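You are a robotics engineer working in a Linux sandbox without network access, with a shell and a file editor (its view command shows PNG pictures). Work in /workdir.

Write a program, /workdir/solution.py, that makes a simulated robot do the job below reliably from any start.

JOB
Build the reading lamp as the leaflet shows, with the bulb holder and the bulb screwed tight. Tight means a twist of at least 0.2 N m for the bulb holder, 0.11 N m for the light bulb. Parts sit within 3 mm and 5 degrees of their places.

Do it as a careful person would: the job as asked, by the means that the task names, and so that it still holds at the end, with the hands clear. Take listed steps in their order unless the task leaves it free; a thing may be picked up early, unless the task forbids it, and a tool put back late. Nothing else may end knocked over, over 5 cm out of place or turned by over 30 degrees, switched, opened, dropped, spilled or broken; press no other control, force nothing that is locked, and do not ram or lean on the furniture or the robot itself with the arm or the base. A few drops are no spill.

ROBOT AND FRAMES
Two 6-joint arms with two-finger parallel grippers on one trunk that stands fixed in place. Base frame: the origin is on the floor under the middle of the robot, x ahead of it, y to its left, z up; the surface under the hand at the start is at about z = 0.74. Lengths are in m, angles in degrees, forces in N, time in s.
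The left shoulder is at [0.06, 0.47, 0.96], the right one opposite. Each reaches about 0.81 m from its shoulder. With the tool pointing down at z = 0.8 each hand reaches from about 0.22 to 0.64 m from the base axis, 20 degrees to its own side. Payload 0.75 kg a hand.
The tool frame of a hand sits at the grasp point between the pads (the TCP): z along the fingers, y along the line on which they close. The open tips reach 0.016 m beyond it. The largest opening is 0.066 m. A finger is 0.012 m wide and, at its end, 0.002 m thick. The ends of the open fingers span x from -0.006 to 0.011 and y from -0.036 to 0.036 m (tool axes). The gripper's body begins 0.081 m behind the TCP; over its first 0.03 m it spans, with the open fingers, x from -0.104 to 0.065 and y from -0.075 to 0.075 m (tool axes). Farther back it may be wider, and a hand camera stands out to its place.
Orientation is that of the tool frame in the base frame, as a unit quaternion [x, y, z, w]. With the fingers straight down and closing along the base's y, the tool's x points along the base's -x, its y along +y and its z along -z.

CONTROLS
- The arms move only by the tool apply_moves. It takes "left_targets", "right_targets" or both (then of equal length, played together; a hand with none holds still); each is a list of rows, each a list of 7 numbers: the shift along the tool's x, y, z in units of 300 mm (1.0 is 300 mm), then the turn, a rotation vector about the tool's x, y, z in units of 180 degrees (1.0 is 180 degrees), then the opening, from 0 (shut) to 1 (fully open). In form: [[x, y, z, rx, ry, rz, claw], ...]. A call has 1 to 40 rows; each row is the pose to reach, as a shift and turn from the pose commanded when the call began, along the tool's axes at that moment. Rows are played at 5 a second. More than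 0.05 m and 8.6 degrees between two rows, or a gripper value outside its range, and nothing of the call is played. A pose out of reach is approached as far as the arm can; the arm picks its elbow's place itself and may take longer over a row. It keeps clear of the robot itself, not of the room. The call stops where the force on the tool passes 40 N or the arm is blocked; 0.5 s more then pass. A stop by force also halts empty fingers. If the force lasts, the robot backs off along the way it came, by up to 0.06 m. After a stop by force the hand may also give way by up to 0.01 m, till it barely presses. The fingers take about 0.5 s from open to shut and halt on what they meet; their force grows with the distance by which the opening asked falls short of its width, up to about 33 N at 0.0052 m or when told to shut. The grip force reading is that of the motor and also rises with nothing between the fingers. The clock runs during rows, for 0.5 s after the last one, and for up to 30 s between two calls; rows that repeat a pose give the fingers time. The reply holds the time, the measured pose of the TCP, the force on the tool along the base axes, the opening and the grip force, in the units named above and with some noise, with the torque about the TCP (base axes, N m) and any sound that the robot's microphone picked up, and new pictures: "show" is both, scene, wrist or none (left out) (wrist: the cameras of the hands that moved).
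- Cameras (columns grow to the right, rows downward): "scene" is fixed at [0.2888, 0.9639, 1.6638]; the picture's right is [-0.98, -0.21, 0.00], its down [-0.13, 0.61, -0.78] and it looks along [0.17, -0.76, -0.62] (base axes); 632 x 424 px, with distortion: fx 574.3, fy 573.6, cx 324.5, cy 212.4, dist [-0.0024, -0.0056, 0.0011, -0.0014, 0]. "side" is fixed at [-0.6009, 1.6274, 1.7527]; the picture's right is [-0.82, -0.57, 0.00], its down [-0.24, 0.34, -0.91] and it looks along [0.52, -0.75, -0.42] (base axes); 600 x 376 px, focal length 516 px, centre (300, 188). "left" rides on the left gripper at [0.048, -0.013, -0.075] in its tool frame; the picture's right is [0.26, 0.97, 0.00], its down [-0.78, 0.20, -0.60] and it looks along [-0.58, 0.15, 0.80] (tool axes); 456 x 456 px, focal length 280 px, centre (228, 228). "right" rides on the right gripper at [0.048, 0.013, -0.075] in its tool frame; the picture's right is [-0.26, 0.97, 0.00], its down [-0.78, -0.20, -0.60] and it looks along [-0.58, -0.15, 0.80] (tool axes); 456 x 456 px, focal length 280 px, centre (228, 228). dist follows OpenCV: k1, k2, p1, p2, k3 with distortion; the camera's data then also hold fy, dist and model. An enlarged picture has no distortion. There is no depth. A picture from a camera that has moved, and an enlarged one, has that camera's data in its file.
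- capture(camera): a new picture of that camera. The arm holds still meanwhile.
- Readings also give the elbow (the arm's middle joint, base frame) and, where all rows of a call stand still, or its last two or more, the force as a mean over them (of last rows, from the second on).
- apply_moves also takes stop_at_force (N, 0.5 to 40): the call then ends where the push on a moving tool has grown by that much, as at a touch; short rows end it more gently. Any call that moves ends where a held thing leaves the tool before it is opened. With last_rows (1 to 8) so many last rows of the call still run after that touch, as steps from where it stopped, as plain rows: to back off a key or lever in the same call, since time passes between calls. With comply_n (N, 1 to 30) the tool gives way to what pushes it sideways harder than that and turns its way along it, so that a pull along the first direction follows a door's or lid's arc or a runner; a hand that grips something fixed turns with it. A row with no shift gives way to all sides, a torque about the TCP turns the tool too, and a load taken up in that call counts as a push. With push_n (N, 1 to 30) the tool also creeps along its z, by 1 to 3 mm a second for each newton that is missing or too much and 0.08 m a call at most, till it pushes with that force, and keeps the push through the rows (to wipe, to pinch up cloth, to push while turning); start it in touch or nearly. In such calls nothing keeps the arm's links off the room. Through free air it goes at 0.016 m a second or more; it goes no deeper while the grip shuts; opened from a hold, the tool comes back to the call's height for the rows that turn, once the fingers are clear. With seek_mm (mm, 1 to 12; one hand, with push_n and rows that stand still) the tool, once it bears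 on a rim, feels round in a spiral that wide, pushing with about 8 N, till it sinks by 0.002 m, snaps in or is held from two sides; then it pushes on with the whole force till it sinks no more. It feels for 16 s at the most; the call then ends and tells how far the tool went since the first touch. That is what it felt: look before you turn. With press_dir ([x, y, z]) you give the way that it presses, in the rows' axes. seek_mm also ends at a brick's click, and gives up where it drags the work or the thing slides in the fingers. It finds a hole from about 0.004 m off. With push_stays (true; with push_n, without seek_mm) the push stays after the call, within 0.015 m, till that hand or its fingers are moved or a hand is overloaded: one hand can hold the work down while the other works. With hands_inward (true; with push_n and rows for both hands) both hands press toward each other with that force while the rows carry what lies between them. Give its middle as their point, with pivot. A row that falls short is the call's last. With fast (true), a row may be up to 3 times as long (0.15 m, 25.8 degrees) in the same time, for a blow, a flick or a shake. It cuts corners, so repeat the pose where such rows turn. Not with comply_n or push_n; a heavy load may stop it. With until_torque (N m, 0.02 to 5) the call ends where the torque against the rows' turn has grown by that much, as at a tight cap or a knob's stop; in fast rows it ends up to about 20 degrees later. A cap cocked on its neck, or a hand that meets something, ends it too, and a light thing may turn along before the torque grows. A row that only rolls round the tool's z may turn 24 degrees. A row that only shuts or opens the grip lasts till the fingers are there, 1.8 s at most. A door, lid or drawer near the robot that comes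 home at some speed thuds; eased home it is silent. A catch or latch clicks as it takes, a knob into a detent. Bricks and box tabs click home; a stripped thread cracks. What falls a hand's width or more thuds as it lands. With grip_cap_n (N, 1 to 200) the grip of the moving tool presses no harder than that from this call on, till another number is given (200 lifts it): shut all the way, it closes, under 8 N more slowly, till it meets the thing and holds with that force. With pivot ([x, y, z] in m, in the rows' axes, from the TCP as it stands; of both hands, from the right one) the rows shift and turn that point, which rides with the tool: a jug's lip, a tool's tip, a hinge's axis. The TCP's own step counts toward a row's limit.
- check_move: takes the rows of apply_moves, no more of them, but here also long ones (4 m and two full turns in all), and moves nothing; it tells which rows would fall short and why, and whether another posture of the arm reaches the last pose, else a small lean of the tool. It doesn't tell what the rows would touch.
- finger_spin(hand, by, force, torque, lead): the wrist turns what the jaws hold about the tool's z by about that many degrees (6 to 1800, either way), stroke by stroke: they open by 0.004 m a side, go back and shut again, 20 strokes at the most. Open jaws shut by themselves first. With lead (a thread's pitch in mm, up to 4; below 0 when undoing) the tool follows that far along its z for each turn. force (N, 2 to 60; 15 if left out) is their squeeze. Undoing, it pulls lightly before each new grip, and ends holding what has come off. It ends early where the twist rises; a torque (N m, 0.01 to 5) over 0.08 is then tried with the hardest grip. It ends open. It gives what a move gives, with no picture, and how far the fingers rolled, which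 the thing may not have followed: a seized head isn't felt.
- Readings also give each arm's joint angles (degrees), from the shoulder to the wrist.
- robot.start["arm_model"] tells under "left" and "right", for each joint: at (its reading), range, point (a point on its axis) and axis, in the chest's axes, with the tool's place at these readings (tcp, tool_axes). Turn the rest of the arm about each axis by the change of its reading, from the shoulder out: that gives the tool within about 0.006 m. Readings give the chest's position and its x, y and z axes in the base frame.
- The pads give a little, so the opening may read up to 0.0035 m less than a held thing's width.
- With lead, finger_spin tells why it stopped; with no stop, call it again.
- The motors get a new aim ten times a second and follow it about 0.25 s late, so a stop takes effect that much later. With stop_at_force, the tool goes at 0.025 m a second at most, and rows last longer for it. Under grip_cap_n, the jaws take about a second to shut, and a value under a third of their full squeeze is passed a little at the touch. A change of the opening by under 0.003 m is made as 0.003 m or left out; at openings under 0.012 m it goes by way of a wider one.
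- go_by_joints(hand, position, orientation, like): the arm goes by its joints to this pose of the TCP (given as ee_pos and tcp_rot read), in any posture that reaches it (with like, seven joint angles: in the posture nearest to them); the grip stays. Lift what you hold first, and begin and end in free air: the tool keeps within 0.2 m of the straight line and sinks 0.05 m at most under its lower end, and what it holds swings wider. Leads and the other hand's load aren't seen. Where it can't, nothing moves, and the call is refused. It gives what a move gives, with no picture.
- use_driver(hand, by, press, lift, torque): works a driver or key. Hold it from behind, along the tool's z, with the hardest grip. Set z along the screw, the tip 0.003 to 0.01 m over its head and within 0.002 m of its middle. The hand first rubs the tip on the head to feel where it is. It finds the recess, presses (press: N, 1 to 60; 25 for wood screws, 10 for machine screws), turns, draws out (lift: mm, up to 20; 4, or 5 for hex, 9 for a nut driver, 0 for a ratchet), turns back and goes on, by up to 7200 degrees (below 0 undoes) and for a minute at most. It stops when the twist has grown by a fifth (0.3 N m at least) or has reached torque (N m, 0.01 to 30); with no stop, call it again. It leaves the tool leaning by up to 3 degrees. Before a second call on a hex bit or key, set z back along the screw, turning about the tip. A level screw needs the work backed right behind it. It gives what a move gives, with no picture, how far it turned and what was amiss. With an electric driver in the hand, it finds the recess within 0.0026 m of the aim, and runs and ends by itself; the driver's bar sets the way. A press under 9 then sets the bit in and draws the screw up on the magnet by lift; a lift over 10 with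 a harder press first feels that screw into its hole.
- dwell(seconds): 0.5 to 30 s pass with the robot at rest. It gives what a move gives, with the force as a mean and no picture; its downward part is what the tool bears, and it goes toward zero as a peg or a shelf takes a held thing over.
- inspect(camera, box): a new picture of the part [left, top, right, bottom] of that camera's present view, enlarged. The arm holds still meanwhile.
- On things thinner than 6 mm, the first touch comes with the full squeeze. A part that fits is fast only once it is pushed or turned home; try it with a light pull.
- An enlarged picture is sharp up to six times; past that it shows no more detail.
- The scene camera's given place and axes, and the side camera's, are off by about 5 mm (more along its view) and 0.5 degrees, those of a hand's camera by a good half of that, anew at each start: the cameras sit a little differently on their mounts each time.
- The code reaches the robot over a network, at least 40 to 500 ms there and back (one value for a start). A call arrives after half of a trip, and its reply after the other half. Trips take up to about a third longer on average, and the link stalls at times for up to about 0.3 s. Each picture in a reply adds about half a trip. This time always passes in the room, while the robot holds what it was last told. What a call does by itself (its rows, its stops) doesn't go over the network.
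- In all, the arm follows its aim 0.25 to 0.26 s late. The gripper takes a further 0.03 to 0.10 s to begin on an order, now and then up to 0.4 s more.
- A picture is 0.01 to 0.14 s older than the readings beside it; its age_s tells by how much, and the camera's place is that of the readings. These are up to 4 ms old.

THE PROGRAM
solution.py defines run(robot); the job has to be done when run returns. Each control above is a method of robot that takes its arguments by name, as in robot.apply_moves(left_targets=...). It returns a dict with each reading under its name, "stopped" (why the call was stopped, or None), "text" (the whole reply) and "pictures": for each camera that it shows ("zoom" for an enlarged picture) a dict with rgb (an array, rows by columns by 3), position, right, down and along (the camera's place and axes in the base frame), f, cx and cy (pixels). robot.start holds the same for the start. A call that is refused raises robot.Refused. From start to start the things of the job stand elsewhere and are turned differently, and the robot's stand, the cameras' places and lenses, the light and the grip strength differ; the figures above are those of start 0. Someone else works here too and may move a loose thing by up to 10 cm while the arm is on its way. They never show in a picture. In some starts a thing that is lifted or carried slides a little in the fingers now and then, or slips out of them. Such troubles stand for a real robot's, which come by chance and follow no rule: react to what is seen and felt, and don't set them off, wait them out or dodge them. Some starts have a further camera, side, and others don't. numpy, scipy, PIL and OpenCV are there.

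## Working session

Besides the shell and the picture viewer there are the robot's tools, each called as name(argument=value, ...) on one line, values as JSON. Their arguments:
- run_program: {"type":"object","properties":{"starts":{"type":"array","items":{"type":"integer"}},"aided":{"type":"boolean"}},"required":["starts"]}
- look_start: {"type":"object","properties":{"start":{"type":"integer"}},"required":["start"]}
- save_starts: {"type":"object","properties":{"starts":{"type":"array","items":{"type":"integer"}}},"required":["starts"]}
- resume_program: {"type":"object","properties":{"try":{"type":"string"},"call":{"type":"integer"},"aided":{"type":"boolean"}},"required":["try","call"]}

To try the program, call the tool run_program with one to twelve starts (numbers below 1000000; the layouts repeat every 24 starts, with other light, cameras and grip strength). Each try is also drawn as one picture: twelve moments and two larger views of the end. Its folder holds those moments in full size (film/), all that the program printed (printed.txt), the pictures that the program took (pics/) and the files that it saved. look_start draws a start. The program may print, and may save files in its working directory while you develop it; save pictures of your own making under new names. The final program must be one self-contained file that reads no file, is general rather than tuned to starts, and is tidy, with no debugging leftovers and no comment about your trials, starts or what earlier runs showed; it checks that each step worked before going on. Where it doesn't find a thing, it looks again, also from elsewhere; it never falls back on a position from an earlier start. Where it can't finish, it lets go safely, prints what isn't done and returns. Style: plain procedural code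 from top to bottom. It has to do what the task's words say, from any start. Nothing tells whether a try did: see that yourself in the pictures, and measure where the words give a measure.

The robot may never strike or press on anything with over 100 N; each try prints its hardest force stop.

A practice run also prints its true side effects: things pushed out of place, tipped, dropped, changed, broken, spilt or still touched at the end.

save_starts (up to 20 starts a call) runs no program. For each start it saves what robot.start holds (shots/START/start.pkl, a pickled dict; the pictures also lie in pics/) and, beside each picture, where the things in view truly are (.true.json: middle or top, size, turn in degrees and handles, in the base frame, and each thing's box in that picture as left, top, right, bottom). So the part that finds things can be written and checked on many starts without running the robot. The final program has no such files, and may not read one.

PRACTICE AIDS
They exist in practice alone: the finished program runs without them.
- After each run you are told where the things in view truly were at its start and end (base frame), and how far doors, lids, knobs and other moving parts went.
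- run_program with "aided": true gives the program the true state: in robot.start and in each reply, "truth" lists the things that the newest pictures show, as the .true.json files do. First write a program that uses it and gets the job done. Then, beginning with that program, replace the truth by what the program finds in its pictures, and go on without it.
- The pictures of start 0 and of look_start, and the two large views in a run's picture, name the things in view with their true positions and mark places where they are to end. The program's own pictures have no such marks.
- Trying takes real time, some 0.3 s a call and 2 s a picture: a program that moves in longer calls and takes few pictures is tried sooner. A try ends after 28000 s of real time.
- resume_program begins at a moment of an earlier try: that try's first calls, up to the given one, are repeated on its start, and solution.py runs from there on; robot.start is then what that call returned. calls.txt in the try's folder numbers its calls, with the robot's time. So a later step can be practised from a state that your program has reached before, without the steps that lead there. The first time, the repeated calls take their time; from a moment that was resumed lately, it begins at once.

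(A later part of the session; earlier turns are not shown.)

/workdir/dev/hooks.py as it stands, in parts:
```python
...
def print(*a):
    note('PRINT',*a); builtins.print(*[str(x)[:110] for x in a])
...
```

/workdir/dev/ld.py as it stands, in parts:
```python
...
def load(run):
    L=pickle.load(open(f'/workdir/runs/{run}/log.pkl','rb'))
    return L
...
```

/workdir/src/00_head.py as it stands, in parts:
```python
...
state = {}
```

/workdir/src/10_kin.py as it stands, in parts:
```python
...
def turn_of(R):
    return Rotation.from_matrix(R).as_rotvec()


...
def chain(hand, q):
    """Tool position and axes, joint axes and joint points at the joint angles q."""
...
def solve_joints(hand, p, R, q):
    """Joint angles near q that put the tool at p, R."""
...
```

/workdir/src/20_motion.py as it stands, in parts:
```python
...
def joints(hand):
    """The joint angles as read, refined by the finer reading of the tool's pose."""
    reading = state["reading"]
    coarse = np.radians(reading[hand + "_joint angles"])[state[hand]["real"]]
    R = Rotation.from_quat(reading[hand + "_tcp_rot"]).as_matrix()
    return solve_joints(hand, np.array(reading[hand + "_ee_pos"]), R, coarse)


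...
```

```bash
cd /workdir; cat src/90_run.py dev/hooks.py dev/job.py dev/mk.sh dev/ld.py dev/sh.py dev/ov.py dev/vz.py dev/t30.py dev/t32.py
```

```text
# ---------------------------------------------------------------- the job

SETTERS = {"holder": screw_on, "bulb": screw_on, "sleeve": set_sleeve, "shade": set_shade}


def steps_left():
    return STEPS[len(state["built"]) - 2:]


def other_than(hand):
    return HANDS[hand == "left"]


def back_off(hand):
    """Open the fingers, unless they hold a free part, and lift the hand above the lamp."""
    held = state[hand]["held"]
    if held is None or held["kind"] in state["twist"] or not holding(hand):
        let_go(hand)
    top = max([0.9] + [part["p"][2] + height(part["kind"]) for part in lamp()])
    lowest = held_part(hand)["p"][2] if state[hand]["held"] else tool(hand)[0][2] - 0.03
    rise(hand, tool(hand)[0][2] + top + 0.012 - lowest)


def take_stock(hand, kind, seat, start_over):
    """After a mishap, get clear and see where the lamp and the part are; gives the part if it is on the lamp."""
    here = tool(hand)[0]
    back_off(hand)
    if state[hand]["held"]:
        if start_over:
            put_down(hand)
        park(hand)
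        find_lamp(other_than(hand), state["foot"]["p"], 0.025)
        park(other_than(hand))
    elif [part["kind"] for part in state["loose"]].count(kind) < [each for each, _ in steps_left()].count(kind):
        mounted = seen_on_lamp(find_lamp(hand, state["foot"]["p"], 0.025, [(kind, seat)]), kind, seat)
        if mounted:
            return mounted
        state["twist"].pop(kind, None)
        state["loose"].append(thing(kind, np.r_[here[:2], resting(kind)]))
    return None


def is_done(part, seat):
    return in_place(part, seat) and (part["kind"] not in THREAD or state["twist"].get(part["kind"], 0) >= THREAD[part["kind"]][3])


def add_part(hand, kind, seat):
    """Put a part on the lamp and see that it is in its place; after a mishap, look again and go on from there."""
    for attempt in range(9):
        try:
            mounted = take_stock(hand, kind, seat, attempt % 3 == 0) if attempt else None
            if is_done(mounted, seat):
                return
            if mounted and kind in THREAD:
                state["twist"].setdefault(kind, 0.0)
                screw_further(hand, mounted)
            else:
                if mounted:
                    raise Trouble(f"the {kind} is not in its place")
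                elif not state[hand]["held"]:
                    part = next((part for part in state["loose"] if part["kind"] == kind), None)
                    if part is None:
                        raise Trouble(f"the {kind} has not been seen")
                    find(hand, part)
                    pick(hand, part)
                SETTERS.get(kind, thread_on)(hand, seat)
            if is_done(seen_on_lamp([look(hand)], kind, seat), seat):
                return
        except Trouble as trouble:
            print(f"Looking again, as {trouble}.")
    raise Trouble(f"the {kind} could not be put in its place")


def get_ready():
    """Calibrate the arms, find the parts, and bring the foot within reach of both hands."""
    for hand in HANDS:
        park(hand)
    for hand in HANDS:
        survey(hand)
        park(hand)
    seen = [(fetch_foot(), lamp())]
    park("right")
    seen.append((find_lamp("left", state["foot"]["p"], 0.05), lamp()))
    link_arms(seen)


def build():
    for kind, seat in steps_left():
        hand = "left" if kind in KINDS["left"] else "right"
        note("=====", kind)
        add_part(hand, kind, seat * MM)
        state["built"].append((kind, seat * MM))
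        if kind == KINDS[hand][-1]:
            park(hand)


def stand_down(hand):
    """Put down what the hand holds and take it out of the way."""
    try:
        back_off(hand)
        if state[hand]["held"]:
            put_down(hand)
        park(hand)
    except Trouble as trouble:
        print(f"The {hand} hand stays where it is, as {trouble}.")


def run(robot):
    state.update(robot=robot, reading=dict(robot.start), solids={}, sightings=[], loose=[], foot=None,
                 built=[("rod", 0), ("slab", 0)], twist={})
    for hand in HANDS:
        state[hand] = load_arm(robot.start, hand)
    try:
        get_ready()
        build()
        print("The lamp is built.")
    except Trouble as trouble:
        print(f"Stopped, as {trouble}. Not done: {', '.join(kind for kind, _ in steps_left()) or 'clearing the hands'}.")
        for hand in HANDS:
            stand_down(hand)

# ======== development hooks (not part of the final program)
import pickle,time,traceback,copy,base64
np.set_printoptions(precision=4,suppress=True,linewidth=200)
LOG=[]; BASE=[0]
_call=call
import builtins
def note(*a):
    with open('notes.txt','a') as f: builtins.print('  #%d'%(len(LOG)-1+BASE[0]),*[(np.round(x,4) if isinstance(x,(np.ndarray,float,np.floating)) else x) for x in a],file=f)
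def print(*a):
    note('PRINT',*a); builtins.print(*[str(x)[:110] for x in a])
def _rec(name,r,args):
    rec={k:v for k,v in state['reading'].items() if k not in('arm_model','pictures') and ' times; ' not in k}
    rec['tag']=name; rec['n']=len(LOG)+BASE[0]; rec['args']={k:v for k,v in args.items() if 'targets' not in k}
    rec['errors']={h:state[h]['errors'].copy() for h in HANDS if h in state}
    rec['pictures']={c:{k:(cv2.imencode('.png',np.ascontiguousarray(v))[1] if k=='rgb' else v) for k,v in p.items()} for c,p in r.get('pictures',{}).items()}
    LOG.append(rec)
def _snap():
    if LOG: LOG[-1]['state']=copy.deepcopy({k:v for k,v in state.items() if k not in('robot','reading','solids','sightings')})
def call(name,**a):
    _snap()
    r=_call(name,**a); _rec(name,r,a)
    if r['stopped']: note('[stopped]',name,r['stopped'])
    return r
def dump(): _snap(); pickle.dump(LOG,open('log.pkl','wb'))
TN={'brass collar':'collar','cherry ball':'ball','brass ring':'ring','marble drum':'drum','cherry cone':'cone','brass dish':'dish','bulb holder':'holder','light bulb':'bulb','opal sleeve':'sleeve','lamp shade':'shade','lamp foot':'rod'}
def truth(kind): return [t for t in state['reading'].get('truth',[]) if TN.get(t['name'])==kind]
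def tell(*kinds,camera='scene'):
    call('capture',camera=camera)
    for k in kinds:
        for t in truth(k): note('TRUE',{a:b for a,b in t.items() if a not in('size','box')})
def show(h,tag=''):
    S=state['reading']; note(tag,'t',S['t'],h,'p',np.round(tool(h)[0],4),'F',S[h+'_wrist_force'],'M',S[h+'_moment'],'w',S[h+'_gripper_width'],'g',S[h+'_grip_force'],'q',S[h+'_joint angles'])
def extra(r):
    return ' | '.join(l for l in r['text'].split('\n') if not l.startswith(('left_','right_','chest','t:','left joints','right joints')))
def dev_begin(robot):
    state.update(robot=robot,reading={k:v for k,v in robot.start.items() if k!='pictures'},solids={},sightings=[])
    if 'SAVED' in globals():
        s=pickle.loads(base64.b64decode(SAVED)); BASE[0]=s.pop('n'); state.update(s)
    else:
        for h in HANDS: state[h]=load_arm(robot.start,h)
    _rec('start',robot.start,{}); LOG[0]['start']={k:v for k,v in robot.start.items()}
_back_off=back_off
def back_off(hand):
    kind=steps_left()[0][0] if steps_left() else 'shade'
    note('MISHAP',kind,'held' if state[hand]['held'] else 'empty',opening(hand),tool(hand)[0],'t',state['reading']['t'])
    _back_off(hand)
    if 'truth' in state['robot'].start: tell(kind,'rod')
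_run=run
def run(robot):
    try:
        if 'SAVED' in globals():
            dev_begin(robot); state.setdefault('twist',{})
            for h in HANDS: state[h].setdefault('moments',[]); state[h].setdefault('taken_at',None)
            try: build(); print('The lamp is built.')
            except Trouble as e: print('TROUBLE',e)
        else:
            state['reading']=dict(robot.start); _rec('start',robot.start,{}); LOG[0]['start']=dict(robot.start)
            _run(robot)
    except Exception: traceback.print_exc()
    finally:
        dump()
#!/bin/bash
# mk.sh exp.py [run call] : library + hooks + experiment (+ saved state for resume_program)
cd /workdir; cat src/[0-9]*.py dev/hooks.py dev/$1 > solution.py
if [ -n "$2" ]; then python3 - "$2" "$3" >> solution.py <<'P'
import sys,pickle,base64
L=pickle.load(open(f'/workdir/runs/{sys.argv[1]}/log.pkl','rb')); n=int(sys.argv[2])
s=dict([r for r in L if r['n']==n][0]['state']); s['n']=n
print('SAVED=%r'%base64.b64encode(pickle.dumps(s)))
P
fi
python3 -m py_compile solution.py
import pickle,cv2,numpy as np
np.set_printoptions(precision=4,suppress=True,linewidth=200)
def load(run):
    L=pickle.load(open(f'/workdir/runs/{run}/log.pkl','rb'))
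    return L
def pic(rec,c=None):
    p=dict(rec['pictures'][c or list(rec['pictures'])[0]]); p['rgb']=cv2.imdecode(p['rgb'],1); return p
def proj(c,P):
    d=np.array(P)-c['position']; z=d@c['along']
    return np.stack([c['cx']+c['f']*(d@c['right'])/z,c['cy']+c['f']*(d@c['down'])/z],-1)
def sheet(ims,name,cols=3,size=None):
    size=size or (max(i.shape[1] for i in ims),max(i.shape[0] for i in ims))
    out=[]
    for i in ims:
        s=min(size[0]/i.shape[1],size[1]/i.shape[0]); j=cv2.resize(i,None,fx=s,fy=s,interpolation=cv2.INTER_AREA if s<1 else cv2.INTER_CUBIC) if s!=1 else i
        o=np.zeros((size[1],size[0],3),np.uint8); o[:j.shape[0],:j.shape[1]]=j[:size[1],:size[0]]; out.append(o)
    while len(out)%cols: out.append(out[0]*0)
    cv2.imwrite(name,np.vstack([np.hstack(out[k:k+cols]) for k in range(0,len(out),cols)])[...,::-1])
# sh.py run n1 n2 ... : sheet of the pictures of these calls
from ld import *
import sys
L={r['n']:r for r in load(sys.argv[1])}
ns=[int(x) for x in sys.argv[2:]]
ims=[np.clip(pic(L[n])['rgb']*1.3,0,255).astype(np.uint8) for n in ns]
for i,n in zip(ims,ns): cv2.putText(i,str(n),(5,25),0,.8,(255,0,0),2)
sheet(ims,'a.png',cols=min(len(ns),3),size=(420,420))
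# ov.py run n1 n2 ... : pictures with the outlines of what the program believed after that call
from vz import *
run=sys.argv[1]; L={r['n']:r for r in load(run)}; state['solids']={}
ims=[]
for n in map(int,sys.argv[2:]):
    r=L[n]; state.update(r['state']); state['reading']=r; h=r['args']['camera']
    v=make_view(h,pic(r),r); parts=lamp()+state['loose']
    if state[h].get('held') is not None and opening(h)<.064 and r[h+'_grip_force']>5: parts.append(held_part(h))
    im=draw(v,parts,scale=456/v['image'].shape[0],gain=1.5); cv2.putText(im,str(n),(5,25),0,.8,(255,0,0),2); ims.append(im)
sheet(ims,'a.png',cols=min(3,len(ims)),size=(456,456))
import sys,glob,pickle,cv2,numpy as np
from ld import load,pic,sheet
G=globals()
for f in sorted(glob.glob('/workdir/src/[0-9]*.py')): exec(compile(open(f).read(),f,'exec'),G)
NAMES={'brass collar':'collar','cherry ball':'ball','brass ring':'ring','marble drum':'drum','cherry cone':'cone','brass dish':'dish','bulb holder':'holder','light bulb':'bulb','opal sleeve':'sleeve','lamp shade':'shade','lamp foot':'rod'}
def setup(s):
    st=pickle.load(open(f'/workdir/shots/{s%24}/start.pkl','rb')) if isinstance(s,int) else s
    state['solids']={}
    for h in HANDS: state[h]=load_arm(st,h)
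    return st
def truths(T):
    out=[]
    for t in T:
        if t['name'] in NAMES:
            out.append(thing(NAMES[t['name']],t['centre'][:2]+[t['foot_top_z'][0]],turned([0,0,np.radians(t['yaw'])]) if t['name']=='lamp foot' else None))
    out+=[thing('slab',t['p'],t['R']) for t in out if t['kind']=='rod']
    return out
def draw(view,parts,others=(),scale=1,col=(255,0,255),gain=1.3,im=None):
    if im is None: im=cv2.resize(np.clip(view['image']*gain,0,255).astype(np.uint8),None,fx=scale,fy=scale,interpolation=cv2.INTER_CUBIC)
    if parts:
        P,U,N,vis=outline(parts,view,others)
        for u,v in zip(U,vis):
            if np.abs(u).max()<5000: cv2.circle(im,tuple(int(x) for x in ((u+.5)*scale-.5)*16),10 if v else 6,col if v else (0,255,255),-1,cv2.LINE_AA,4)
    return im
def note(*a): pass
from vz import *
import sys
run=sys.argv[1]; a,b=int(sys.argv[2]),int(sys.argv[3])
L={r['n']:r for r in load(run)}; state['solids']={}
ref=None
for n in range(a,b):
    r=L[n]; state.update(r['state']); state['reading']=r; h='right'
    q=joints(h); p,R=tool(h); cp,cR=state[h]['command']; qc=solve_joints(h,cp,cR,q)
    hp=middle_of(held_part(h)) if state[h]['held'] else p
    if ref is None: ref=hp
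    print(n,r['tag'][:6],'roll %6.1f'%np.degrees(q[5]),'part',np.round((hp-ref)*1e3,1),'cmd-q',np.round(np.degrees(qc-q),2),'F',r[h+'_wrist_force'],'M',r[h+'_moment'],r[h+'_gripper_width'])
print(np.degrees(q),np.degrees(state[h]['errors'][:6]),state[h]['errors'][6:],state[h]['held']['p'])
# test seen_on_lamp on the pictures after each placement
from vz import *
def note(*a): pass
def seen_on_lamp(views, kind, seat):
    if refit_lamp(views, [thing(kind, on_axis(seat))]) < 0.4:
        return None,0,0
    part, axis = thing(kind, on_axis(seat), state["foot"]["R"]), state["foot"]["R"][:, 2]
    lifts = np.arange(0, max(height("rod") - seat, 0.024), 1.5 * MM)[:, None] * axis
    scores = sum(match(view, part, lifts, lamp())[0] for view in views) / len(views)
    part["p"] += lifts[scores.argmax()]
    play, lean = (2 * MM, 0.04) if kind in ("sleeve", "shade") else (0.4 * MM, 0.01)
    (part,), share = fit_outline([part], views, [play, play, 2 * MM, lean, lean, 1e-5], np.array([4, 2.5, 1.5, 1, 0.6]) * MM, lamp())
    return part,scores.max(),share
for run in ('026_start8','026_start1'):
    L=load(run); state['solids']={}
    for i,r in enumerate(L):
        if r['tag']=='capture' and r['args']['camera']=='scene' and L[i-1]['tag']=='capture':
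            r=L[i-1]; h=r['args']['camera']
            import copy
            for neg in (0,1):
                state.update(copy.deepcopy(r['state'])); state['reading']=r
                v=make_view(h,pic(r),r)
                if neg:
                    if len(state['built'])-2>=len(STEPS): continue
                    kind,seat=STEPS[len(state['built'])-2]; seat*=MM
                else: kind,seat=state['built'].pop()
                p,sc,sh=seen_on_lamp([v],kind,seat)
                print(run,r['n'],'ABSENT' if neg else '      ',kind,round(float(sc),2),round(sh,2),None if p is None else (np.round((p['p']-on_axis(seat))*1e3,1),np.round(np.degrees(p['R'][:2,2]-state['foot']['R'][:2,2]),1)))
```

```bash
cd /workdir; for s in 0 3 7; do echo "=== $s"; grep -v -E "refit|held|#[0-9]+ (in|down|lamp [0-9]|regrip)" runs/029_start$s/notes.txt | cut -c1-190 | tail -60; done
```

```text
=== 0
  #545 lamp search 0.2355 [ 0.293  -0.0896  0.74  ]
  #547 lamp search 0.3128 [ 0.2912 -0.0896  0.74  ]
  #549 lamp search 0.3209 [ 0.293  -0.0878  0.74  ]
  #551 lamp search 0.3406 [ 0.2912 -0.0896  0.74  ]
  #551 PRINT Looking again, as the foot cannot be found.
  #551 MISHAP holder empty 0.0657 [ 0.2094 -0.2793  1.0372] t 1185.9
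  #554 TRUE {'name': 'bulb holder', 'centre': [0.297, -0.085, 0.912], 'yaw': 44.0, 'tilt': 0, 'foot_top_z': [0.895, 0.929]}
  #554 TRUE {'name': 'lamp foot', 'centre': [0.297, -0.085, 0.823], 'yaw': -94.0, 'tilt': 0, 'foot_top_z': [0.74, 0.907]}
  #556 lamp search 0.2365 [ 0.293  -0.0878  0.74  ]
  #558 lamp search 0.3156 [ 0.293  -0.0896  0.74  ]
  #560 lamp search 0.3249 [ 0.293  -0.0896  0.74  ]
  #562 lamp search 0.3348 [ 0.2912 -0.0896  0.74  ]
  #562 PRINT Looking again, as the foot cannot be found.
  #562 MISHAP holder empty 0.0657 [ 0.209  -0.2791  1.0371] t 1289.3
  #565 TRUE {'name': 'bulb holder', 'centre': [0.297, -0.085, 0.912], 'yaw': 44.0, 'tilt': 0, 'foot_top_z': [0.895, 0.929]}
  #565 TRUE {'name': 'lamp foot', 'centre': [0.297, -0.085, 0.823], 'yaw': -94.0, 'tilt': 0, 'foot_top_z': [0.74, 0.907]}
  #567 lamp search 0.2334 [ 0.293  -0.0878  0.74  ]
  #569 lamp search 0.308 [ 0.293  -0.0878  0.74  ]
  #571 lamp search 0.3204 [ 0.293  -0.0878  0.74  ]
  #573 lamp search 0.3308 [ 0.2912 -0.0896  0.74  ]
  #573 PRINT Looking again, as the foot cannot be found.
  #573 MISHAP holder empty 0.0657 [ 0.209  -0.2789  1.037 ] t 1390.5
  #576 TRUE {'name': 'bulb holder', 'centre': [0.297, -0.085, 0.912], 'yaw': 44.0, 'tilt': 0, 'foot_top_z': [0.895, 0.929]}
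  #576 TRUE {'name': 'lamp foot', 'centre': [0.297, -0.085, 0.823], 'yaw': -94.0, 'tilt': 0, 'foot_top_z': [0.74, 0.907]}
  #578 lamp search 0.2271 [ 0.293  -0.0896  0.74  ]
  #580 lamp search 0.3102 [ 0.293  -0.0878  0.74  ]
  #582 lamp search 0.3187 [ 0.293  -0.0896  0.74  ]
  #584 lamp search 0.3418 [ 0.2912 -0.0896  0.74  ]
  #584 PRINT Looking again, as the foot cannot be found.
  #584 MISHAP holder empty 0.0657 [ 0.2088 -0.279   1.0369] t 1492.2
  #587 TRUE {'name': 'bulb holder', 'centre': [0.297, -0.085, 0.912], 'yaw': 44.0, 'tilt': 0, 'foot_top_z': [0.895, 0.929]}
  #587 TRUE {'name': 'lamp foot', 'centre': [0.297, -0.085, 0.823], 'yaw': -94.0, 'tilt': 0, 'foot_top_z': [0.74, 0.907]}
  #589 lamp search 0.2285 [ 0.293  -0.0896  0.74  ]
  #591 lamp search 0.3164 [ 0.293  -0.0878  0.74  ]
  #593 lamp search 0.3245 [ 0.293  -0.0878  0.74  ]
  #595 lamp search 0.338 [ 0.2912 -0.0896  0.74  ]
  #595 PRINT Looking again, as the foot cannot be found.
  #595 MISHAP holder empty 0.0657 [ 0.2089 -0.2789  1.0369] t 1595.6
  #598 TRUE {'name': 'bulb holder', 'centre': [0.297, -0.085, 0.912], 'yaw': 44.0, 'tilt': 0, 'foot_top_z': [0.895, 0.929]}
  #598 TRUE {'name': 'lamp foot', 'centre': [0.297, -0.085, 0.823], 'yaw': -94.0, 'tilt': 0, 'foot_top_z': [0.74, 0.907]}
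  #600 lamp search 0.2394 [ 0.293  -0.0896  0.74  ]
  #602 lamp search 0.3186 [ 0.293  -0.0878  0.74  ]
  #604 lamp search 0.3236 [ 0.293  -0.0896  0.74  ]
  #606 lamp search 0.3362 [ 0.2912 -0.0896  0.74  ]
  #606 PRINT Looking again, as the foot cannot be found.
  #606 MISHAP holder empty 0.0657 [ 0.2088 -0.2795  1.0369] t 1699.1
  #609 TRUE {'name': 'bulb holder', 'centre': [0.297, -0.085, 0.912], 'yaw': 44.0, 'tilt': 0, 'foot_top_z': [0.895, 0.929]}
  #609 TRUE {'name': 'lamp foot', 'centre': [0.297, -0.085, 0.823], 'yaw': -94.0, 'tilt': 0, 'foot_top_z': [0.74, 0.907]}
  #611 lamp search 0.2298 [ 0.293  -0.0878  0.74  ]
  #613 lamp search 0.3133 [ 0.293  -0.0896  0.74  ]
  #615 lamp search 0.3186 [ 0.293  -0.0896  0.74  ]
  #617 lamp search 0.3407 [ 0.2912 -0.0896  0.74  ]
  #617 PRINT Looking again, as the foot cannot be found.
  #617 PRINT Stopped, as the holder could not be put in its place. Not done: holder, bulb, sleeve, shade.
  #617 MISHAP holder empty 0.0658 [0.2995 0.3802 1.0807] t 1801.4
  #620 TRUE {'name': 'bulb holder', 'centre': [0.297, -0.085, 0.912], 'yaw': 44.0, 'tilt': 0, 'foot_top_z': [0.895, 0.929]}
  #620 TRUE {'name': 'lamp foot', 'centre': [0.297, -0.085, 0.823], 'yaw': -94.0, 'tilt': 0, 'foot_top_z': [0.74, 0.907]}
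  #621 MISHAP holder empty 0.0657 [ 0.2067 -0.2795  1.0359] t 1835.8
  #624 TRUE {'name': 'bulb holder', 'centre': [0.297, -0.085, 0.912], 'yaw': 44.0, 'tilt': 0, 'foot_top_z': [0.895, 0.929]}
  #624 TRUE {'name': 'lamp foot', 'centre': [0.297, -0.085, 0.823], 'yaw': -94.0, 'tilt': 0, 'foot_top_z': [0.74, 0.907]}
=== 3
  #16 left [0.2284 0.5065] [-0.01 -0.17  0.33  0.4  -0.28 -2.63] [-0.0029 -0.0008  0.0009  0.0047  0.0013 -0.0007 -0.0002  0.0005 -0.0004] 6
  #33 right [0.1471 0.2748] [ 0.   -0.33  0.16  0.99  0.03  7.16] [-0.0002  0.0019 -0.0037 -0.0021  0.003  -0.0019  0.0008  0.0006  0.0002] 5
  #36 lamp search 0.6796 [ 0.5664 -0.0482  0.74  ]
  #48 PRINT Stopped, as the robot refused a move (row 1 steps farther than a row can; nothing moved). Not done: collar, ball, ring, drum, ring, cone, dish, holder, bulb, sleeve, shade.
  #48 MISHAP collar empty 0.066 [0.3    0.3795 1.08  ] t 114.4
  #51 TRUE {'name': 'brass collar', 'centre': [0.586, 0.193, 0.752], 'yaw': 11.0, 'tilt': 0, 'foot_top_z': [0.746, 0.758]}
  #51 TRUE {'name': 'lamp foot', 'centre': [0.296, -0.089, 0.823], 'yaw': -43.0, 'tilt': 0, 'foot_top_z': [0.74, 0.907]}
  #52 MISHAP collar empty 0.066 [ 0.2886 -0.0934  0.8011] t 119.3
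  #53 PRINT The right hand stays where it is, as the robot refused a move (row 1 steps farther than a row can; nothing moved).
=== 7
  #731 lamp search 0.2432 [ 0.3169 -0.1115  0.74  ]
  #733 lamp search 0.3093 [ 0.3151 -0.1133  0.74  ]
  #735 lamp search 0.3323 [ 0.3169 -0.1133  0.74  ]
  #737 lamp search 0.3444 [ 0.3151 -0.1151  0.74  ]
  #737 PRINT Looking again, as the foot cannot be found.
  #737 MISHAP sleeve empty 0.066 [ 0.2175 -0.297   1.0444] t 1877.9
  #740 TRUE {'name': 'opal sleeve', 'centre': [0.53, -0.349, 0.794], 'yaw': 2.0, 'tilt': 0, 'foot_top_z': [0.746, 0.842]}
  #740 TRUE {'name': 'lamp foot', 'centre': [0.312, -0.111, 0.823], 'yaw': -94.0, 'tilt': 0, 'foot_top_z': [0.74, 0.907]}
  #742 lamp search 0.2382 [ 0.3169 -0.1115  0.74  ]
  #744 lamp search 0.3071 [ 0.3169 -0.1133  0.74  ]
  #746 lamp search 0.3267 [ 0.3151 -0.1133  0.74  ]
  #748 lamp search 0.3433 [ 0.3151 -0.1151  0.74  ]
  #748 PRINT Looking again, as the foot cannot be found.
  #748 MISHAP sleeve empty 0.066 [ 0.2182 -0.2973  1.0446] t 1982.8
  #751 TRUE {'name': 'opal sleeve', 'centre': [0.53, -0.349, 0.794], 'yaw': 2.0, 'tilt': 0, 'foot_top_z': [0.746, 0.842]}
  #751 TRUE {'name': 'lamp foot', 'centre': [0.312, -0.111, 0.823], 'yaw': -94.0, 'tilt': 0, 'foot_top_z': [0.74, 0.907]}
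  #753 lamp search 0.2492 [ 0.3169 -0.1115  0.74  ]
  #755 lamp search 0.3067 [ 0.3151 -0.1133  0.74  ]
  #757 lamp search 0.331 [ 0.3151 -0.1133  0.74  ]
  #759 lamp search 0.3433 [ 0.3151 -0.1151  0.74  ]
  #759 PRINT Looking again, as the foot cannot be found.
  #759 MISHAP sleeve empty 0.066 [ 0.2173 -0.2971  1.0437] t 2082.4
  #762 TRUE {'name': 'opal sleeve', 'centre': [0.53, -0.349, 0.794], 'yaw': 2.0, 'tilt': 0, 'foot_top_z': [0.746, 0.842]}
  #762 TRUE {'name': 'lamp foot', 'centre': [0.312, -0.111, 0.823], 'yaw': -94.0, 'tilt': 0, 'foot_top_z': [0.74, 0.907]}
  #764 lamp search 0.2432 [ 0.3169 -0.1115  0.74  ]
  #766 lamp search 0.3125 [ 0.3151 -0.1133  0.74  ]
  #768 lamp search 0.3279 [ 0.3151 -0.1133  0.74  ]
  #770 lamp search 0.3409 [ 0.3151 -0.1151  0.74  ]
  #770 PRINT Looking again, as the foot cannot be found.
  #770 MISHAP sleeve empty 0.066 [ 0.2182 -0.2972  1.0442] t 2182.2
  #773 TRUE {'name': 'opal sleeve', 'centre': [0.53, -0.349, 0.794], 'yaw': 2.0, 'tilt': 0, 'foot_top_z': [0.746, 0.842]}
  #773 TRUE {'name': 'lamp foot', 'centre': [0.312, -0.111, 0.823], 'yaw': -94.0, 'tilt': 0, 'foot_top_z': [0.74, 0.907]}
  #775 lamp search 0.2417 [ 0.3169 -0.1133  0.74  ]
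  #777 lamp search 0.3074 [ 0.3169 -0.1133  0.74  ]
  #779 lamp search 0.3265 [ 0.3151 -0.1133  0.74  ]
  #781 lamp search 0.3411 [ 0.3151 -0.1151  0.74  ]
  #781 PRINT Looking again, as the foot cannot be found.
  #781 MISHAP sleeve empty 0.066 [ 0.2186 -0.297   1.0446] t 2281.8
  #784 TRUE {'name': 'opal sleeve', 'centre': [0.53, -0.349, 0.794], 'yaw': 2.0, 'tilt': 0, 'foot_top_z': [0.746, 0.842]}
  #784 TRUE {'name': 'lamp foot', 'centre': [0.312, -0.111, 0.823], 'yaw': -94.0, 'tilt': 0, 'foot_top_z': [0.74, 0.907]}
  #786 lamp search 0.2377 [ 0.3169 -0.1115  0.74  ]
  #788 lamp search 0.3094 [ 0.3151 -0.1133  0.74  ]
  #790 lamp search 0.3278 [ 0.3169 -0.1133  0.74  ]
  #792 lamp search 0.3453 [ 0.3151 -0.1151  0.74  ]
  #792 PRINT Looking again, as the foot cannot be found.
  #792 MISHAP sleeve empty 0.066 [ 0.2179 -0.2975  1.0443] t 2379.0
  #795 TRUE {'name': 'opal sleeve', 'centre': [0.53, -0.349, 0.794], 'yaw': 2.0, 'tilt': 0, 'foot_top_z': [0.746, 0.842]}
  #795 TRUE {'name': 'lamp foot', 'centre': [0.312, -0.111, 0.823], 'yaw': -94.0, 'tilt': 0, 'foot_top_z': [0.74, 0.907]}
  #797 lamp search 0.2394 [ 0.3169 -0.1115  0.74  ]
  #799 lamp search 0.311 [ 0.3151 -0.1133  0.74  ]
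  #801 lamp search 0.3298 [ 0.3151 -0.1133  0.74  ]
  #803 lamp search 0.344 [ 0.3151 -0.1151  0.74  ]
  #803 PRINT Looking again, as the foot cannot be found.
  #803 PRINT Stopped, as the sleeve could not be put in its place. Not done: sleeve, shade.
  #803 MISHAP sleeve empty 0.0657 [0.2996 0.3801 1.0806] t 2477.1
  #806 TRUE {'name': 'opal sleeve', 'centre': [0.53, -0.349, 0.794], 'yaw': 2.0, 'tilt': 0, 'foot_top_z': [0.746, 0.842]}
  #806 TRUE {'name': 'lamp foot', 'centre': [0.312, -0.111, 0.823], 'yaw': -94.0, 'tilt': 0, 'foot_top_z': [0.74, 0.907]}
  #807 MISHAP sleeve empty 0.066 [ 0.2164 -0.2972  1.0433] t 2511.2
  #810 TRUE {'name': 'opal sleeve', 'centre': [0.53, -0.349, 0.794], 'yaw': 2.0, 'tilt': 0, 'foot_top_z': [0.746, 0.842]}
  #810 TRUE {'name': 'lamp foot', 'centre': [0.312, -0.111, 0.823], 'yaw': -94.0, 'tilt': 0, 'foot_top_z': [0.74, 0.907]}
```

```bash
cd /workdir/dev; grep -n -E "PRINT|=====|MISHAP|on lamp|screwed" ../runs/029_start0/notes.txt | cut -c1-170 | head -50; python3 ov.py 029_start0 545 547 549 551
```

```text
7:  #64 ===== collar
12:  #78 PRINT Looking again, as the left arm stopped in row 10 (left hand): the held thing left the tool; the commanded pose is now the measured one.
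13:  #78 MISHAP collar held 0.0 [0.539  0.1838 0.8909] t 175.2
17:  #86 on lamp collar 0.1691 [-0.0012 -0.0011  0.1356] [ 0.0838 -0.1352]
29:  #122 on lamp collar 0.9716 [ 0.0001 -0.0001  0.0009] [-0.031  -0.1057]
30:  #122 ===== ball
42:  #151 on lamp ball 0.7126 [-0.0001  0.      0.0017] [-0.1214 -0.0374]
43:  #151 ===== ring
55:  #179 on lamp ring 0.7985 [0.     0.0006 0.    ] [-0.1505  0.3596]
56:  #179 ===== drum
68:  #213 on lamp drum 0.6653 [0.0001 0.0002 0.0026] [-0.0949  0.3377]
69:  #213 ===== ring
81:  #241 on lamp ring 0.8194 [-0.0005  0.0001  0.0009] [-0.253   0.4284]
82:  #241 ===== cone
94:  #271 on lamp cone 0.8599 [-0.0004  0.0002 -0.0001] [-0.2638  0.0755]
95:  #272 ===== dish
101:  #292 PRINT Looking again, as the lamp is no longer where it was seen.
102:  #292 MISHAP dish held 0.0577 [ 0.2656 -0.1426  0.961 ] t 522.0
114:  #316 on lamp dish 0.5469 [-0.0005  0.001   0.0041] [0.2171 0.7436]
115:  #316 MISHAP dish empty 0.066 [ 0.2756 -0.113   0.9467] t 560.2
122:  #327 PRINT Looking again, as the foot cannot be found.
123:  #327 MISHAP dish empty 0.066 [ 0.2089 -0.2779  1.0277] t 626.8
130:  #338 on lamp dish 0.6567 [-0.0003  0.0001 -0.0001] [0.1275 0.2602]
131:  #338 ===== holder
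155:  #525 screwed holder 0.27 0.04 0.154
156:  #529 on lamp holder 0.3676 [-0.0001 -0.0006  0.0046] [0.0908 0.317 ]
157:  #529 MISHAP holder empty 0.0657 [ 0.2902 -0.0847  0.9678] t 1017.6
164:  #540 PRINT Looking again, as the foot cannot be found.
165:  #540 MISHAP holder empty 0.0657 [ 0.208  -0.2786  1.0367] t 1084.5
172:  #551 PRINT Looking again, as the foot cannot be found.
173:  #551 MISHAP holder empty 0.0657 [ 0.2094 -0.2793  1.0372] t 1185.9
180:  #562 PRINT Looking again, as the foot cannot be found.
181:  #562 MISHAP holder empty 0.0657 [ 0.209  -0.2791  1.0371] t 1289.3
188:  #573 PRINT Looking again, as the foot cannot be found.
189:  #573 MISHAP holder empty 0.0657 [ 0.209  -0.2789  1.037 ] t 1390.5
196:  #584 PRINT Looking again, as the foot cannot be found.
197:  #584 MISHAP holder empty 0.0657 [ 0.2088 -0.279   1.0369] t 1492.2
204:  #595 PRINT Looking again, as the foot cannot be found.
205:  #595 MISHAP holder empty 0.0657 [ 0.2089 -0.2789  1.0369] t 1595.6
212:  #606 PRINT Looking again, as the foot cannot be found.
213:  #606 MISHAP holder empty 0.0657 [ 0.2088 -0.2795  1.0369] t 1699.1
220:  #617 PRINT Looking again, as the foot cannot be found.
221:  #617 PRINT Stopped, as the holder could not be put in its place. Not done: holder, bulb, sleeve, shade.
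222:  #617 MISHAP holder empty 0.0658 [0.2995 0.3802 1.0807] t 1801.4
225:  #621 MISHAP holder empty 0.0657 [ 0.2067 -0.2795  1.0359] t 1835.8
```

View /workdir/dev/a.png

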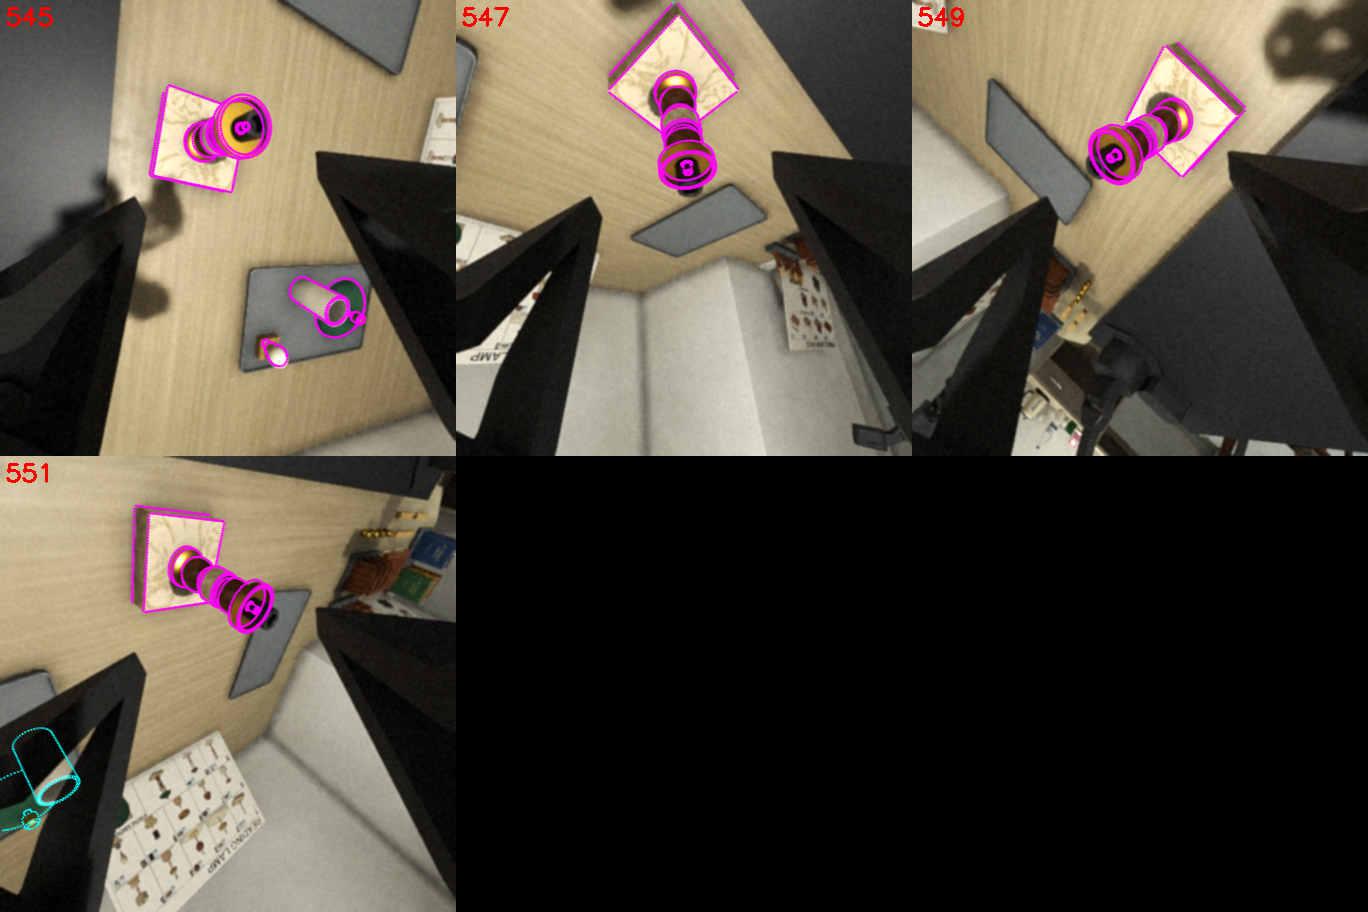

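```bash
cd /workdir; for s in 0 2 4 5 6 7 9 10 11 12 13; do echo "== $s"; grep -E "on lamp" runs/029_start$s/notes.txt | awk '{printf "%s:%.2f/%.1f ", $4,$5, 0} END{print ""}' | sed 's#/0.0##g'; grep -E "PRINT" runs/029_start$s/notes.txt | grep -v "foot cannot" | cut -c1-130; done
```

```text
== 0
collar:0.17 collar:0.97 ball:0.71 ring:0.80 drum:0.67 ring:0.82 cone:0.86 dish:0.55 dish:0.66 holder:0.37 
  #78 PRINT Looking again, as the left arm stopped in row 10 (left hand): the held thing left the tool; the commanded pose is now 
  #292 PRINT Looking again, as the lamp is no longer where it was seen.
  #617 PRINT Stopped, as the holder could not be put in its place. Not done: holder, bulb, sleeve, shade.
== 2
collar:0.98 ball:0.66 ring:0.82 drum:0.60 ring:0.83 cone:0.67 dish:0.55 holder:0.55 bulb:0.86 sleeve:0.58 sleeve:0.69 
  #779 PRINT Stopped, as the shade could not be put in its place. Not done: shade.
== 4
collar:0.91 ball:0.79 ring:0.82 drum:0.72 ring:0.29 ring:0.86 cone:0.82 dish:0.58 holder:0.59 bulb:0.85 sleeve:0.69 
  #205 PRINT Looking again, as the left arm stopped in row 6 (left hand): the held thing left the tool; the commanded pose is now 
  #825 PRINT Stopped, as the shade could not be put in its place. Not done: shade.
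== 5
collar:0.95 ball:0.62 ring:0.77 drum:0.57 ring:0.83 cone:0.74 dish:0.57 holder:0.67 bulb:0.91 sleeve:0.70 
  #757 PRINT Stopped, as the shade could not be put in its place. Not done: shade.
== 6
collar:0.96 ball:0.57 ring:0.83 drum:0.64 ring:0.84 cone:0.72 dish:0.58 holder:0.60 bulb:0.87 sleeve:0.79 
  #621 PRINT Looking again, as the sleeve is no longer where it was seen.
  #767 PRINT Stopped, as the shade could not be put in its place. Not done: shade.
== 7
collar:0.96 ball:0.72 ring:0.81 drum:0.61 ring:0.82 cone:0.80 dish:0.52 holder:0.52 bulb:0.82 
  #714 PRINT Looking again, as the right arm stopped in row 6 (right hand): the held thing left the tool; the commanded pose is no
  #803 PRINT Stopped, as the sleeve could not be put in its place. Not done: sleeve, shade.
== 9
collar:0.94 ball:0.63 ring:0.65 drum:0.65 ring:0.75 cone:0.75 dish:0.61 
  #458 PRINT Looking again, as the right arm stopped in row 2 (right hand): the force on the tool passed its limit at 40 N (the re
  #546 PRINT Stopped, as the holder could not be put in its place. Not done: holder, bulb, sleeve, shade.
== 10
collar:0.99 ball:0.67 ring:0.79 drum:0.68 ring:0.86 cone:0.84 dish:0.57 holder:0.58 bulb:0.75 sleeve:0.62 sleeve:0.76 
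  #776 PRINT Stopped, as the shade could not be put in its place. Not done: shade.
== 11
collar:0.97 ball:0.67 ring:0.73 drum:0.64 ring:0.80 cone:0.80 dish:0.61 holder:0.65 bulb:0.91 sleeve:0.72 
  #773 PRINT Stopped, as the shade could not be put in its place. Not done: shade.
== 12
collar:0.97 ball:0.75 ring:0.79 drum:0.70 ring:0.78 cone:0.84 dish:0.67 holder:0.58 bulb:0.94 sleeve:0.64 
  #251 PRINT Looking again, as the dish is no longer where it was seen.
  #754 PRINT Stopped, as the shade could not be put in its place. Not done: shade.
== 13
collar:0.99 ball:0.69 ring:0.83 drum:0.71 ring:0.86 cone:0.86 dish:0.59 
  #66 PRINT Looking again, as the collar is no longer where it was seen.
  #479 PRINT Looking again, as the right arm stopped in row 2 (right hand): the force on the tool passed its limit at 40 N (the re
  #567 PRINT Stopped, as the holder could not be put in its place. Not done: holder, bulb, sleeve, shade.
```

```bash
cd /workdir; cat > dev/t33.py <<'E'
import re,glob,sys,collections
import numpy as np
pat=sys.argv[1]
D=collections.defaultdict(list)
for f in sorted(glob.glob(f'/workdir/runs/{pat}_start*/notes.txt')):
    kind=None
    for l in open(f):
        w=l.replace('[',' ').replace(']',' ').split()
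        if len(w)<2: continue
        if w[1]=='=====': kind=w[2]
        elif w[1]=='lamp' and w[2]!='search': D['lamp',kind].append(float(w[2]))
        elif w[1]=='held': D['held',kind].append(float(w[3]))
        elif w[1]=='refit': D['refit',kind].append(float(w[4]))
        elif w[1]=='regrip': D['regrip',kind].append(float(w[2]))
        elif w[1]=='on': D['on z',kind].append(float(w[7])*1e3)
        elif w[1]=='in': D['in',kind].append((float(w[2])-float(w[3]))*1e3)
for k in sorted(D): print(k,len(D[k]),np.round(np.percentile(D[k],[0,10,50,90,100]),2))
E
python3 dev/t33.py 029
```

```text
('held', 'ball') 44 [0.59 0.64 0.7  0.75 0.78]
('held', 'bulb') 32 [0.69 0.71 0.77 0.85 0.88]
('held', 'collar') 45 [0.67 0.75 0.78 0.83 0.88]
('held', 'cone') 44 [0.7  0.74 0.79 0.89 0.93]
('held', 'dish') 45 [0.39 0.43 0.47 0.55 0.56]
('held', 'drum') 44 [0.58 0.66 0.73 0.78 0.84]
('held', 'holder') 47 [0.57 0.61 0.67 0.72 0.76]
('held', 'ring') 88 [0.83 0.88 0.92 0.94 0.98]
('held', 'shade') 21 [0.54 0.55 0.6  0.65 0.68]
('held', 'sleeve') 29 [0.6  0.62 0.66 0.69 0.75]
('in', 'ball') 11 [1.7 1.8 2.4 3.1 3.6]
('in', 'bulb') 8 [-2.1  -2.03 -1.   -0.36  0.2 ]
('in', 'collar') 11 [1.8 2.2 3.6 4.5 5.1]
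('in', 'cone') 11 [0.4 0.7 1.4 1.9 2.8]
('in', 'dish') 11 [-0.7  1.6  2.4  2.7  2.9]
('in', 'drum') 11 [-1.6 -0.9  2.9  4.2  4.6]
('in', 'holder') 14 [-7.   -6.65 -0.55 -0.16 -0.1 ]
('in', 'ring') 22 [1.4  1.51 2.85 3.89 5.  ]
('in', 'sleeve') 7 [-1.6  -0.94 -0.4   1.4   1.4 ]
('lamp', 'ball') 33 [0.72 0.74 0.8  0.9  0.92]
('lamp', 'bulb') 24 [0.52 0.53 0.58 0.72 0.74]
('lamp', 'collar') 33 [0.67 0.73 0.87 0.94 0.95]
('lamp', 'cone') 33 [0.55 0.59 0.67 0.75 0.87]
('lamp', 'dish') 34 [0.34 0.4  0.64 0.77 0.84]
('lamp', 'drum') 33 [0.57 0.63 0.7  0.82 0.84]
('lamp', 'holder') 36 [0.54 0.59 0.65 0.69 0.72]
('lamp', 'ring') 66 [0.48 0.56 0.68 0.8  0.84]
('lamp', 'shade') 7 [0.57 0.58 0.65 0.72 0.75]
('lamp', 'sleeve') 21 [0.6  0.64 0.69 0.73 0.75]
('on z', 'ball') 11 [-1.3 -0.9  0.   1.1  1.7]
('on z', 'bulb') 8 [-1.3  -0.32  0.7   1.26  1.4 ]
('on z', 'collar') 12 [-4.000e-01 -8.000e-02  7.500e-01  1.100e+00  1.356e+02]
('on z', 'cone') 11 [-0.5 -0.4  0.   0.5  0.8]
('on z', 'dish') 12 [-0.1  -0.08  0.7   0.99  4.1 ]
('on z', 'drum') 11 [0.8 0.9 1.4 1.7 2.6]
('on z', 'holder') 9 [0.2  0.2  1.4  2.52 4.6 ]
('on z', 'ring') 23 [-0.8  -0.36  0.5   1.06  2.5 ]
('on z', 'sleeve') 9 [-0.5  -0.34  0.9   4.5   6.5 ]
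('refit', 'ball') 22 [0.53 0.66 0.71 0.75 0.77]
('refit', 'bulb') 16 [0.66 0.75 0.95 0.97 0.98]
('refit', 'collar') 26 [0.52 0.62 0.91 0.94 0.95]
('refit', 'cone') 22 [0.56 0.68 0.8  0.83 0.84]
('refit', 'dish') 24 [0.17 0.47 0.51 0.54 0.57]
('refit', 'drum') 22 [0.59 0.64 0.76 0.78 0.8 ]
('refit', 'holder') 22 [0.58 0.66 0.78 0.82 0.82]
('refit', 'ring') 46 [0.63 0.84 0.89 0.92 0.93]
('refit', 'shade') 14 [0.53 0.56 0.64 0.7  0.75]
('refit', 'sleeve') 18 [0.16 0.45 0.61 0.65 0.66]
('regrip', 'bulb') 41 [0.68 0.73 0.81 0.86 0.88]
('regrip', 'holder') 66 [0.64 0.66 0.71 0.76 0.79]
```

```bash
cd /workdir; sed -n 38,60p runs/029_start3/calls.txt | cut -c1-200; cd dev; python3 - <<'E'
from vz import *
L={r['n']:r for r in load('029_start3')}; state['solids']={}
for n in range(42,50):
    r=L[n]; state.update(r['state']); state['reading']=r; h='right'
    q=joints(h); p,R=chain(h,q)[:2]; cp,cR=state[h]['command']; qc=solve_joints(h,cp,cR,q)
    print(n,r['tag'],r['stopped'],p,cp-p,np.degrees(turn_of(cR@R.T)).round(1),'q',np.degrees(q).round(1),'cmd-q',np.degrees(qc-q).round(1),r[h+'_wrist_force'])
print(L[47]['text'][:1500])
E
```

```text
38 84.6 s capture
39 86.9 s go_by_joints
40 92.1 s apply_moves
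41 92.3 s capture
42 96.0 s apply_moves
43 97.7 s apply_moves
44 106.5 s apply_moves
45 109.7 s apply_moves
46 111.6 s apply_moves
47 113.0 s apply_moves
48 114.4 s apply_moves
49 115.8 s apply_moves
50 118.1 s apply_moves
51 118.2 s capture
52 119.3 s go_by_joints
53 120.6 s apply_moves
42 apply_moves None [ 0.572  -0.0445  0.8027] [0.004  0.005  0.0227] [ 1.6 -1.6  0.1] q [ 39.6  51.6  83.1  -1.1 -19.3  -7.3] cmd-q [ 0.1 -1.7 -0.3 -0.1 -0.2  0.2] [3.5, 1.9, -2.2]
43 apply_moves None [ 0.5713 -0.0436  0.8028] [0.0047 0.0041 0.0226] [ 1.4 -1.7  0.4] q [ 39.8  51.6  83.1   0.  -19.3  -8. ] cmd-q [-0.1 -1.7 -0.3 -1.2 -0.2  0.9] [2.6, 1.7, 0.6]
44 apply_moves None [ 0.3224 -0.0791  0.7953] [-0.0012  0.0113  0.0265] [ 3.1 -2.2  1.3] q [ 55.7  33.8 131.5  -1.5 -48.5  -7.1] cmd-q [ 0.6 -2.9  0.  -0.8 -1.   0.2] [8.4, 4.7, -9.4]
45 apply_moves None [ 0.2943 -0.0803  0.7955] [0.0009 0.0086 0.0183] [ 2.4 -1.1  0.6] q [ 58.8  33.1 134.9  -0.7 -51.4  -7.6] cmd-q [ 0.3 -2.  -0.3 -0.4 -0.4  0.4] [1.7, -2.1, -3.2]
46 apply_moves None [ 0.2924 -0.0832  0.7953] [0.0039 0.0061 0.0183] [ 2.2 -1.4 -0.1] q [ 58.7  32.1 135.4  -0.9 -49.5  -7.5] cmd-q [ 0.  -2.1 -0.1  0.2 -0.4 -0.1] [3.6, 5.3, -2.8]
47 apply_moves None [ 0.2928 -0.0828  0.7965] [0.0035 0.0057 0.0171] [ 2.  -1.1 -0.1] q [ 58.8  32.1 135.4  -0.7 -49.7  -7.7] cmd-q [ 0.  -2.  -0.1  0.  -0.2  0.1] [1.6, 2.0, -6.0]
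48 apply_moves None [ 0.2873 -0.0917  0.7995] [-0.0258 -0.0418  0.0351] [ 1.  -0.7  0. ] q [ 58.7  30.8 137.7  -0.8 -50.5  -7.6] cmd-q [  0.1 -10.3  11.7   0.2  -2.6  -0.1] [3.6, 4.9, -8.7]
49 apply_moves None [ 0.2871 -0.0918  0.7997] [-0.0256 -0.0417  0.0349] [ 1.  -0.7  0. ] q [ 58.8  30.7 137.7  -0.8 -50.5  -7.6] cmd-q [  0.1 -10.2  11.6   0.1  -2.6  -0.1] [4.3, 3.8, -8.3]
t: 113.0
left_ee_pos: [0.3006, 0.3803, 1.0805]
left_tcp_rot: [0.157, 0.984, -0.014, 0.083]
left_wrist_force: [0.8, -1.3, 0.1]
left_mean force: [0.78, -0.19, -0.07]
left_moment: [-0.01, 0.02, 0.03]
left_gripper_width: 0.066
left_grip_force: 0.0
left_joint angles: [20.7, -25.6, 0.0, 111.6, -0.4, 84.4, 2.6]
left_elbow: [-0.0111, 0.4969, 1.2561]
right_ee_pos: [0.2928, -0.0828, 0.7965]
right_tcp_rot: [-0.474, 0.713, 0.225, 0.466]
right_wrist_force: [1.6, 2.0, -6.0]
right_mean force: [1.34, 1.34, -6.68]
right_moment: [-0.2, 0.11, 0.03]
right_gripper_width: 0.066
right_grip_force: 0.1
right_joint angles: [58.7, 32.1, 0.0, 135.4, -0.8, -49.7, -7.7]
right_elbow: [0.1689, -0.291, 1.1819]
right joints allow a turn about the tool's z of: [180.0, -80.0]
chest position: [0.0001, -0.0, 0.9598]
chest axes: [[1.0, 0.0, 0.0], [0.0, 1.0, 0.0], [0.0, 0.0, 1.0]]
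```

```bash
cd /workdir/dev; python3 - <<'E'
from vz import *
import glob,collections,re
L={r['n']:r for r in load('029_start3')}; state['solids']={}
print(L[48]['text'][:1500]); print([k for k in L[48]])
C=collections.Counter()
for f in glob.glob('/workdir/runs/029*'):
    for r in load(f.split('/')[-1]):
        for l in r.get('text','').split('\n'):
            if not l.startswith(('left_','right_','chest','t:','left joints','right joints')): C[re.sub(r'[-\d.]+','#',l)[:220]]+=1
for k,v in C.most_common(40): print(v,k)
E
```

```text
t: 114.4
left_ee_pos: [0.3006, 0.3803, 1.0806]
left_tcp_rot: [0.157, 0.984, -0.014, 0.083]
left_wrist_force: [1.2, -0.1, 0.5]
left_moment: [0.0, 0.03, -0.01]
left_gripper_width: 0.066
left_grip_force: 0.2
left_joint angles: [20.7, -25.6, 0.0, 111.6, -0.4, 84.4, 2.6]
left_elbow: [-0.0111, 0.4969, 1.2561]
right_ee_pos: [0.2873, -0.0917, 0.7995]
right_tcp_rot: [-0.474, 0.714, 0.225, 0.464]
right_wrist_force: [3.6, 4.9, -8.7]
right_moment: [-0.21, 0.13, 0.07]
right_gripper_width: 0.066
right_grip_force: 0.1
right_joint angles: [58.7, 30.8, 0.0, 137.6, -0.8, -50.4, -7.7]
right_elbow: [0.166, -0.2951, 1.1871]
right hand out of reach, approached as far as the arm can: row 4 (row 4: the arm would meet the robot's body; short by 0.01 m and 0.0 degrees)
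right joints allow a turn about the tool's z of: [170.0, -20.0]
chest position: [0.0001, -0.0, 0.9598]
chest axes: [[1.0, 0.0, 0.0], [0.0, 1.0, 0.0], [0.0, 0.0, 1.0]]
['stopped', 'text', 't', 'left_ee_pos', 'left_tcp_rot', 'left_wrist_force', 'left_moment', 'left_gripper_width', 'left_grip_force', 'left_joint angles', 'left_elbow', 'right_ee_pos', 'right_tcp_rot', 'right_wrist_force', 'right_moment', 'right_gripper_width', 'right_grip_force', 'right_joint angles', 'right_elbow', 'chest position', 'chest axes', 'truth', 'taken', "right joints allow a turn about the tool's z of", 'left_mean force', 'right_mean force', 'right hand out of reach, approached as far as the arm can', 'tag', 'n', 'args', 'errors', 'pictures', 'state']
1136 taken
660 # times; it has an f, cx and cy of its own
110 stops so far: #, the hardest at # N
5 right hand out of reach, approached as far as the arm can: row # (row #: the arm would meet the robot's body; short by # m and # degrees)
2 stopped in row # (left hand): the held thing left the tool; the commanded pose is now the measured one
2 stopped in row # (right hand): the force on the tool passed its limit at # N (the readings are from after the stop); the commanded pose is now the measured one
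1 heard: thud
1 stopped in row # (right hand): the held thing left the tool; the commanded pose is now the measured one
```

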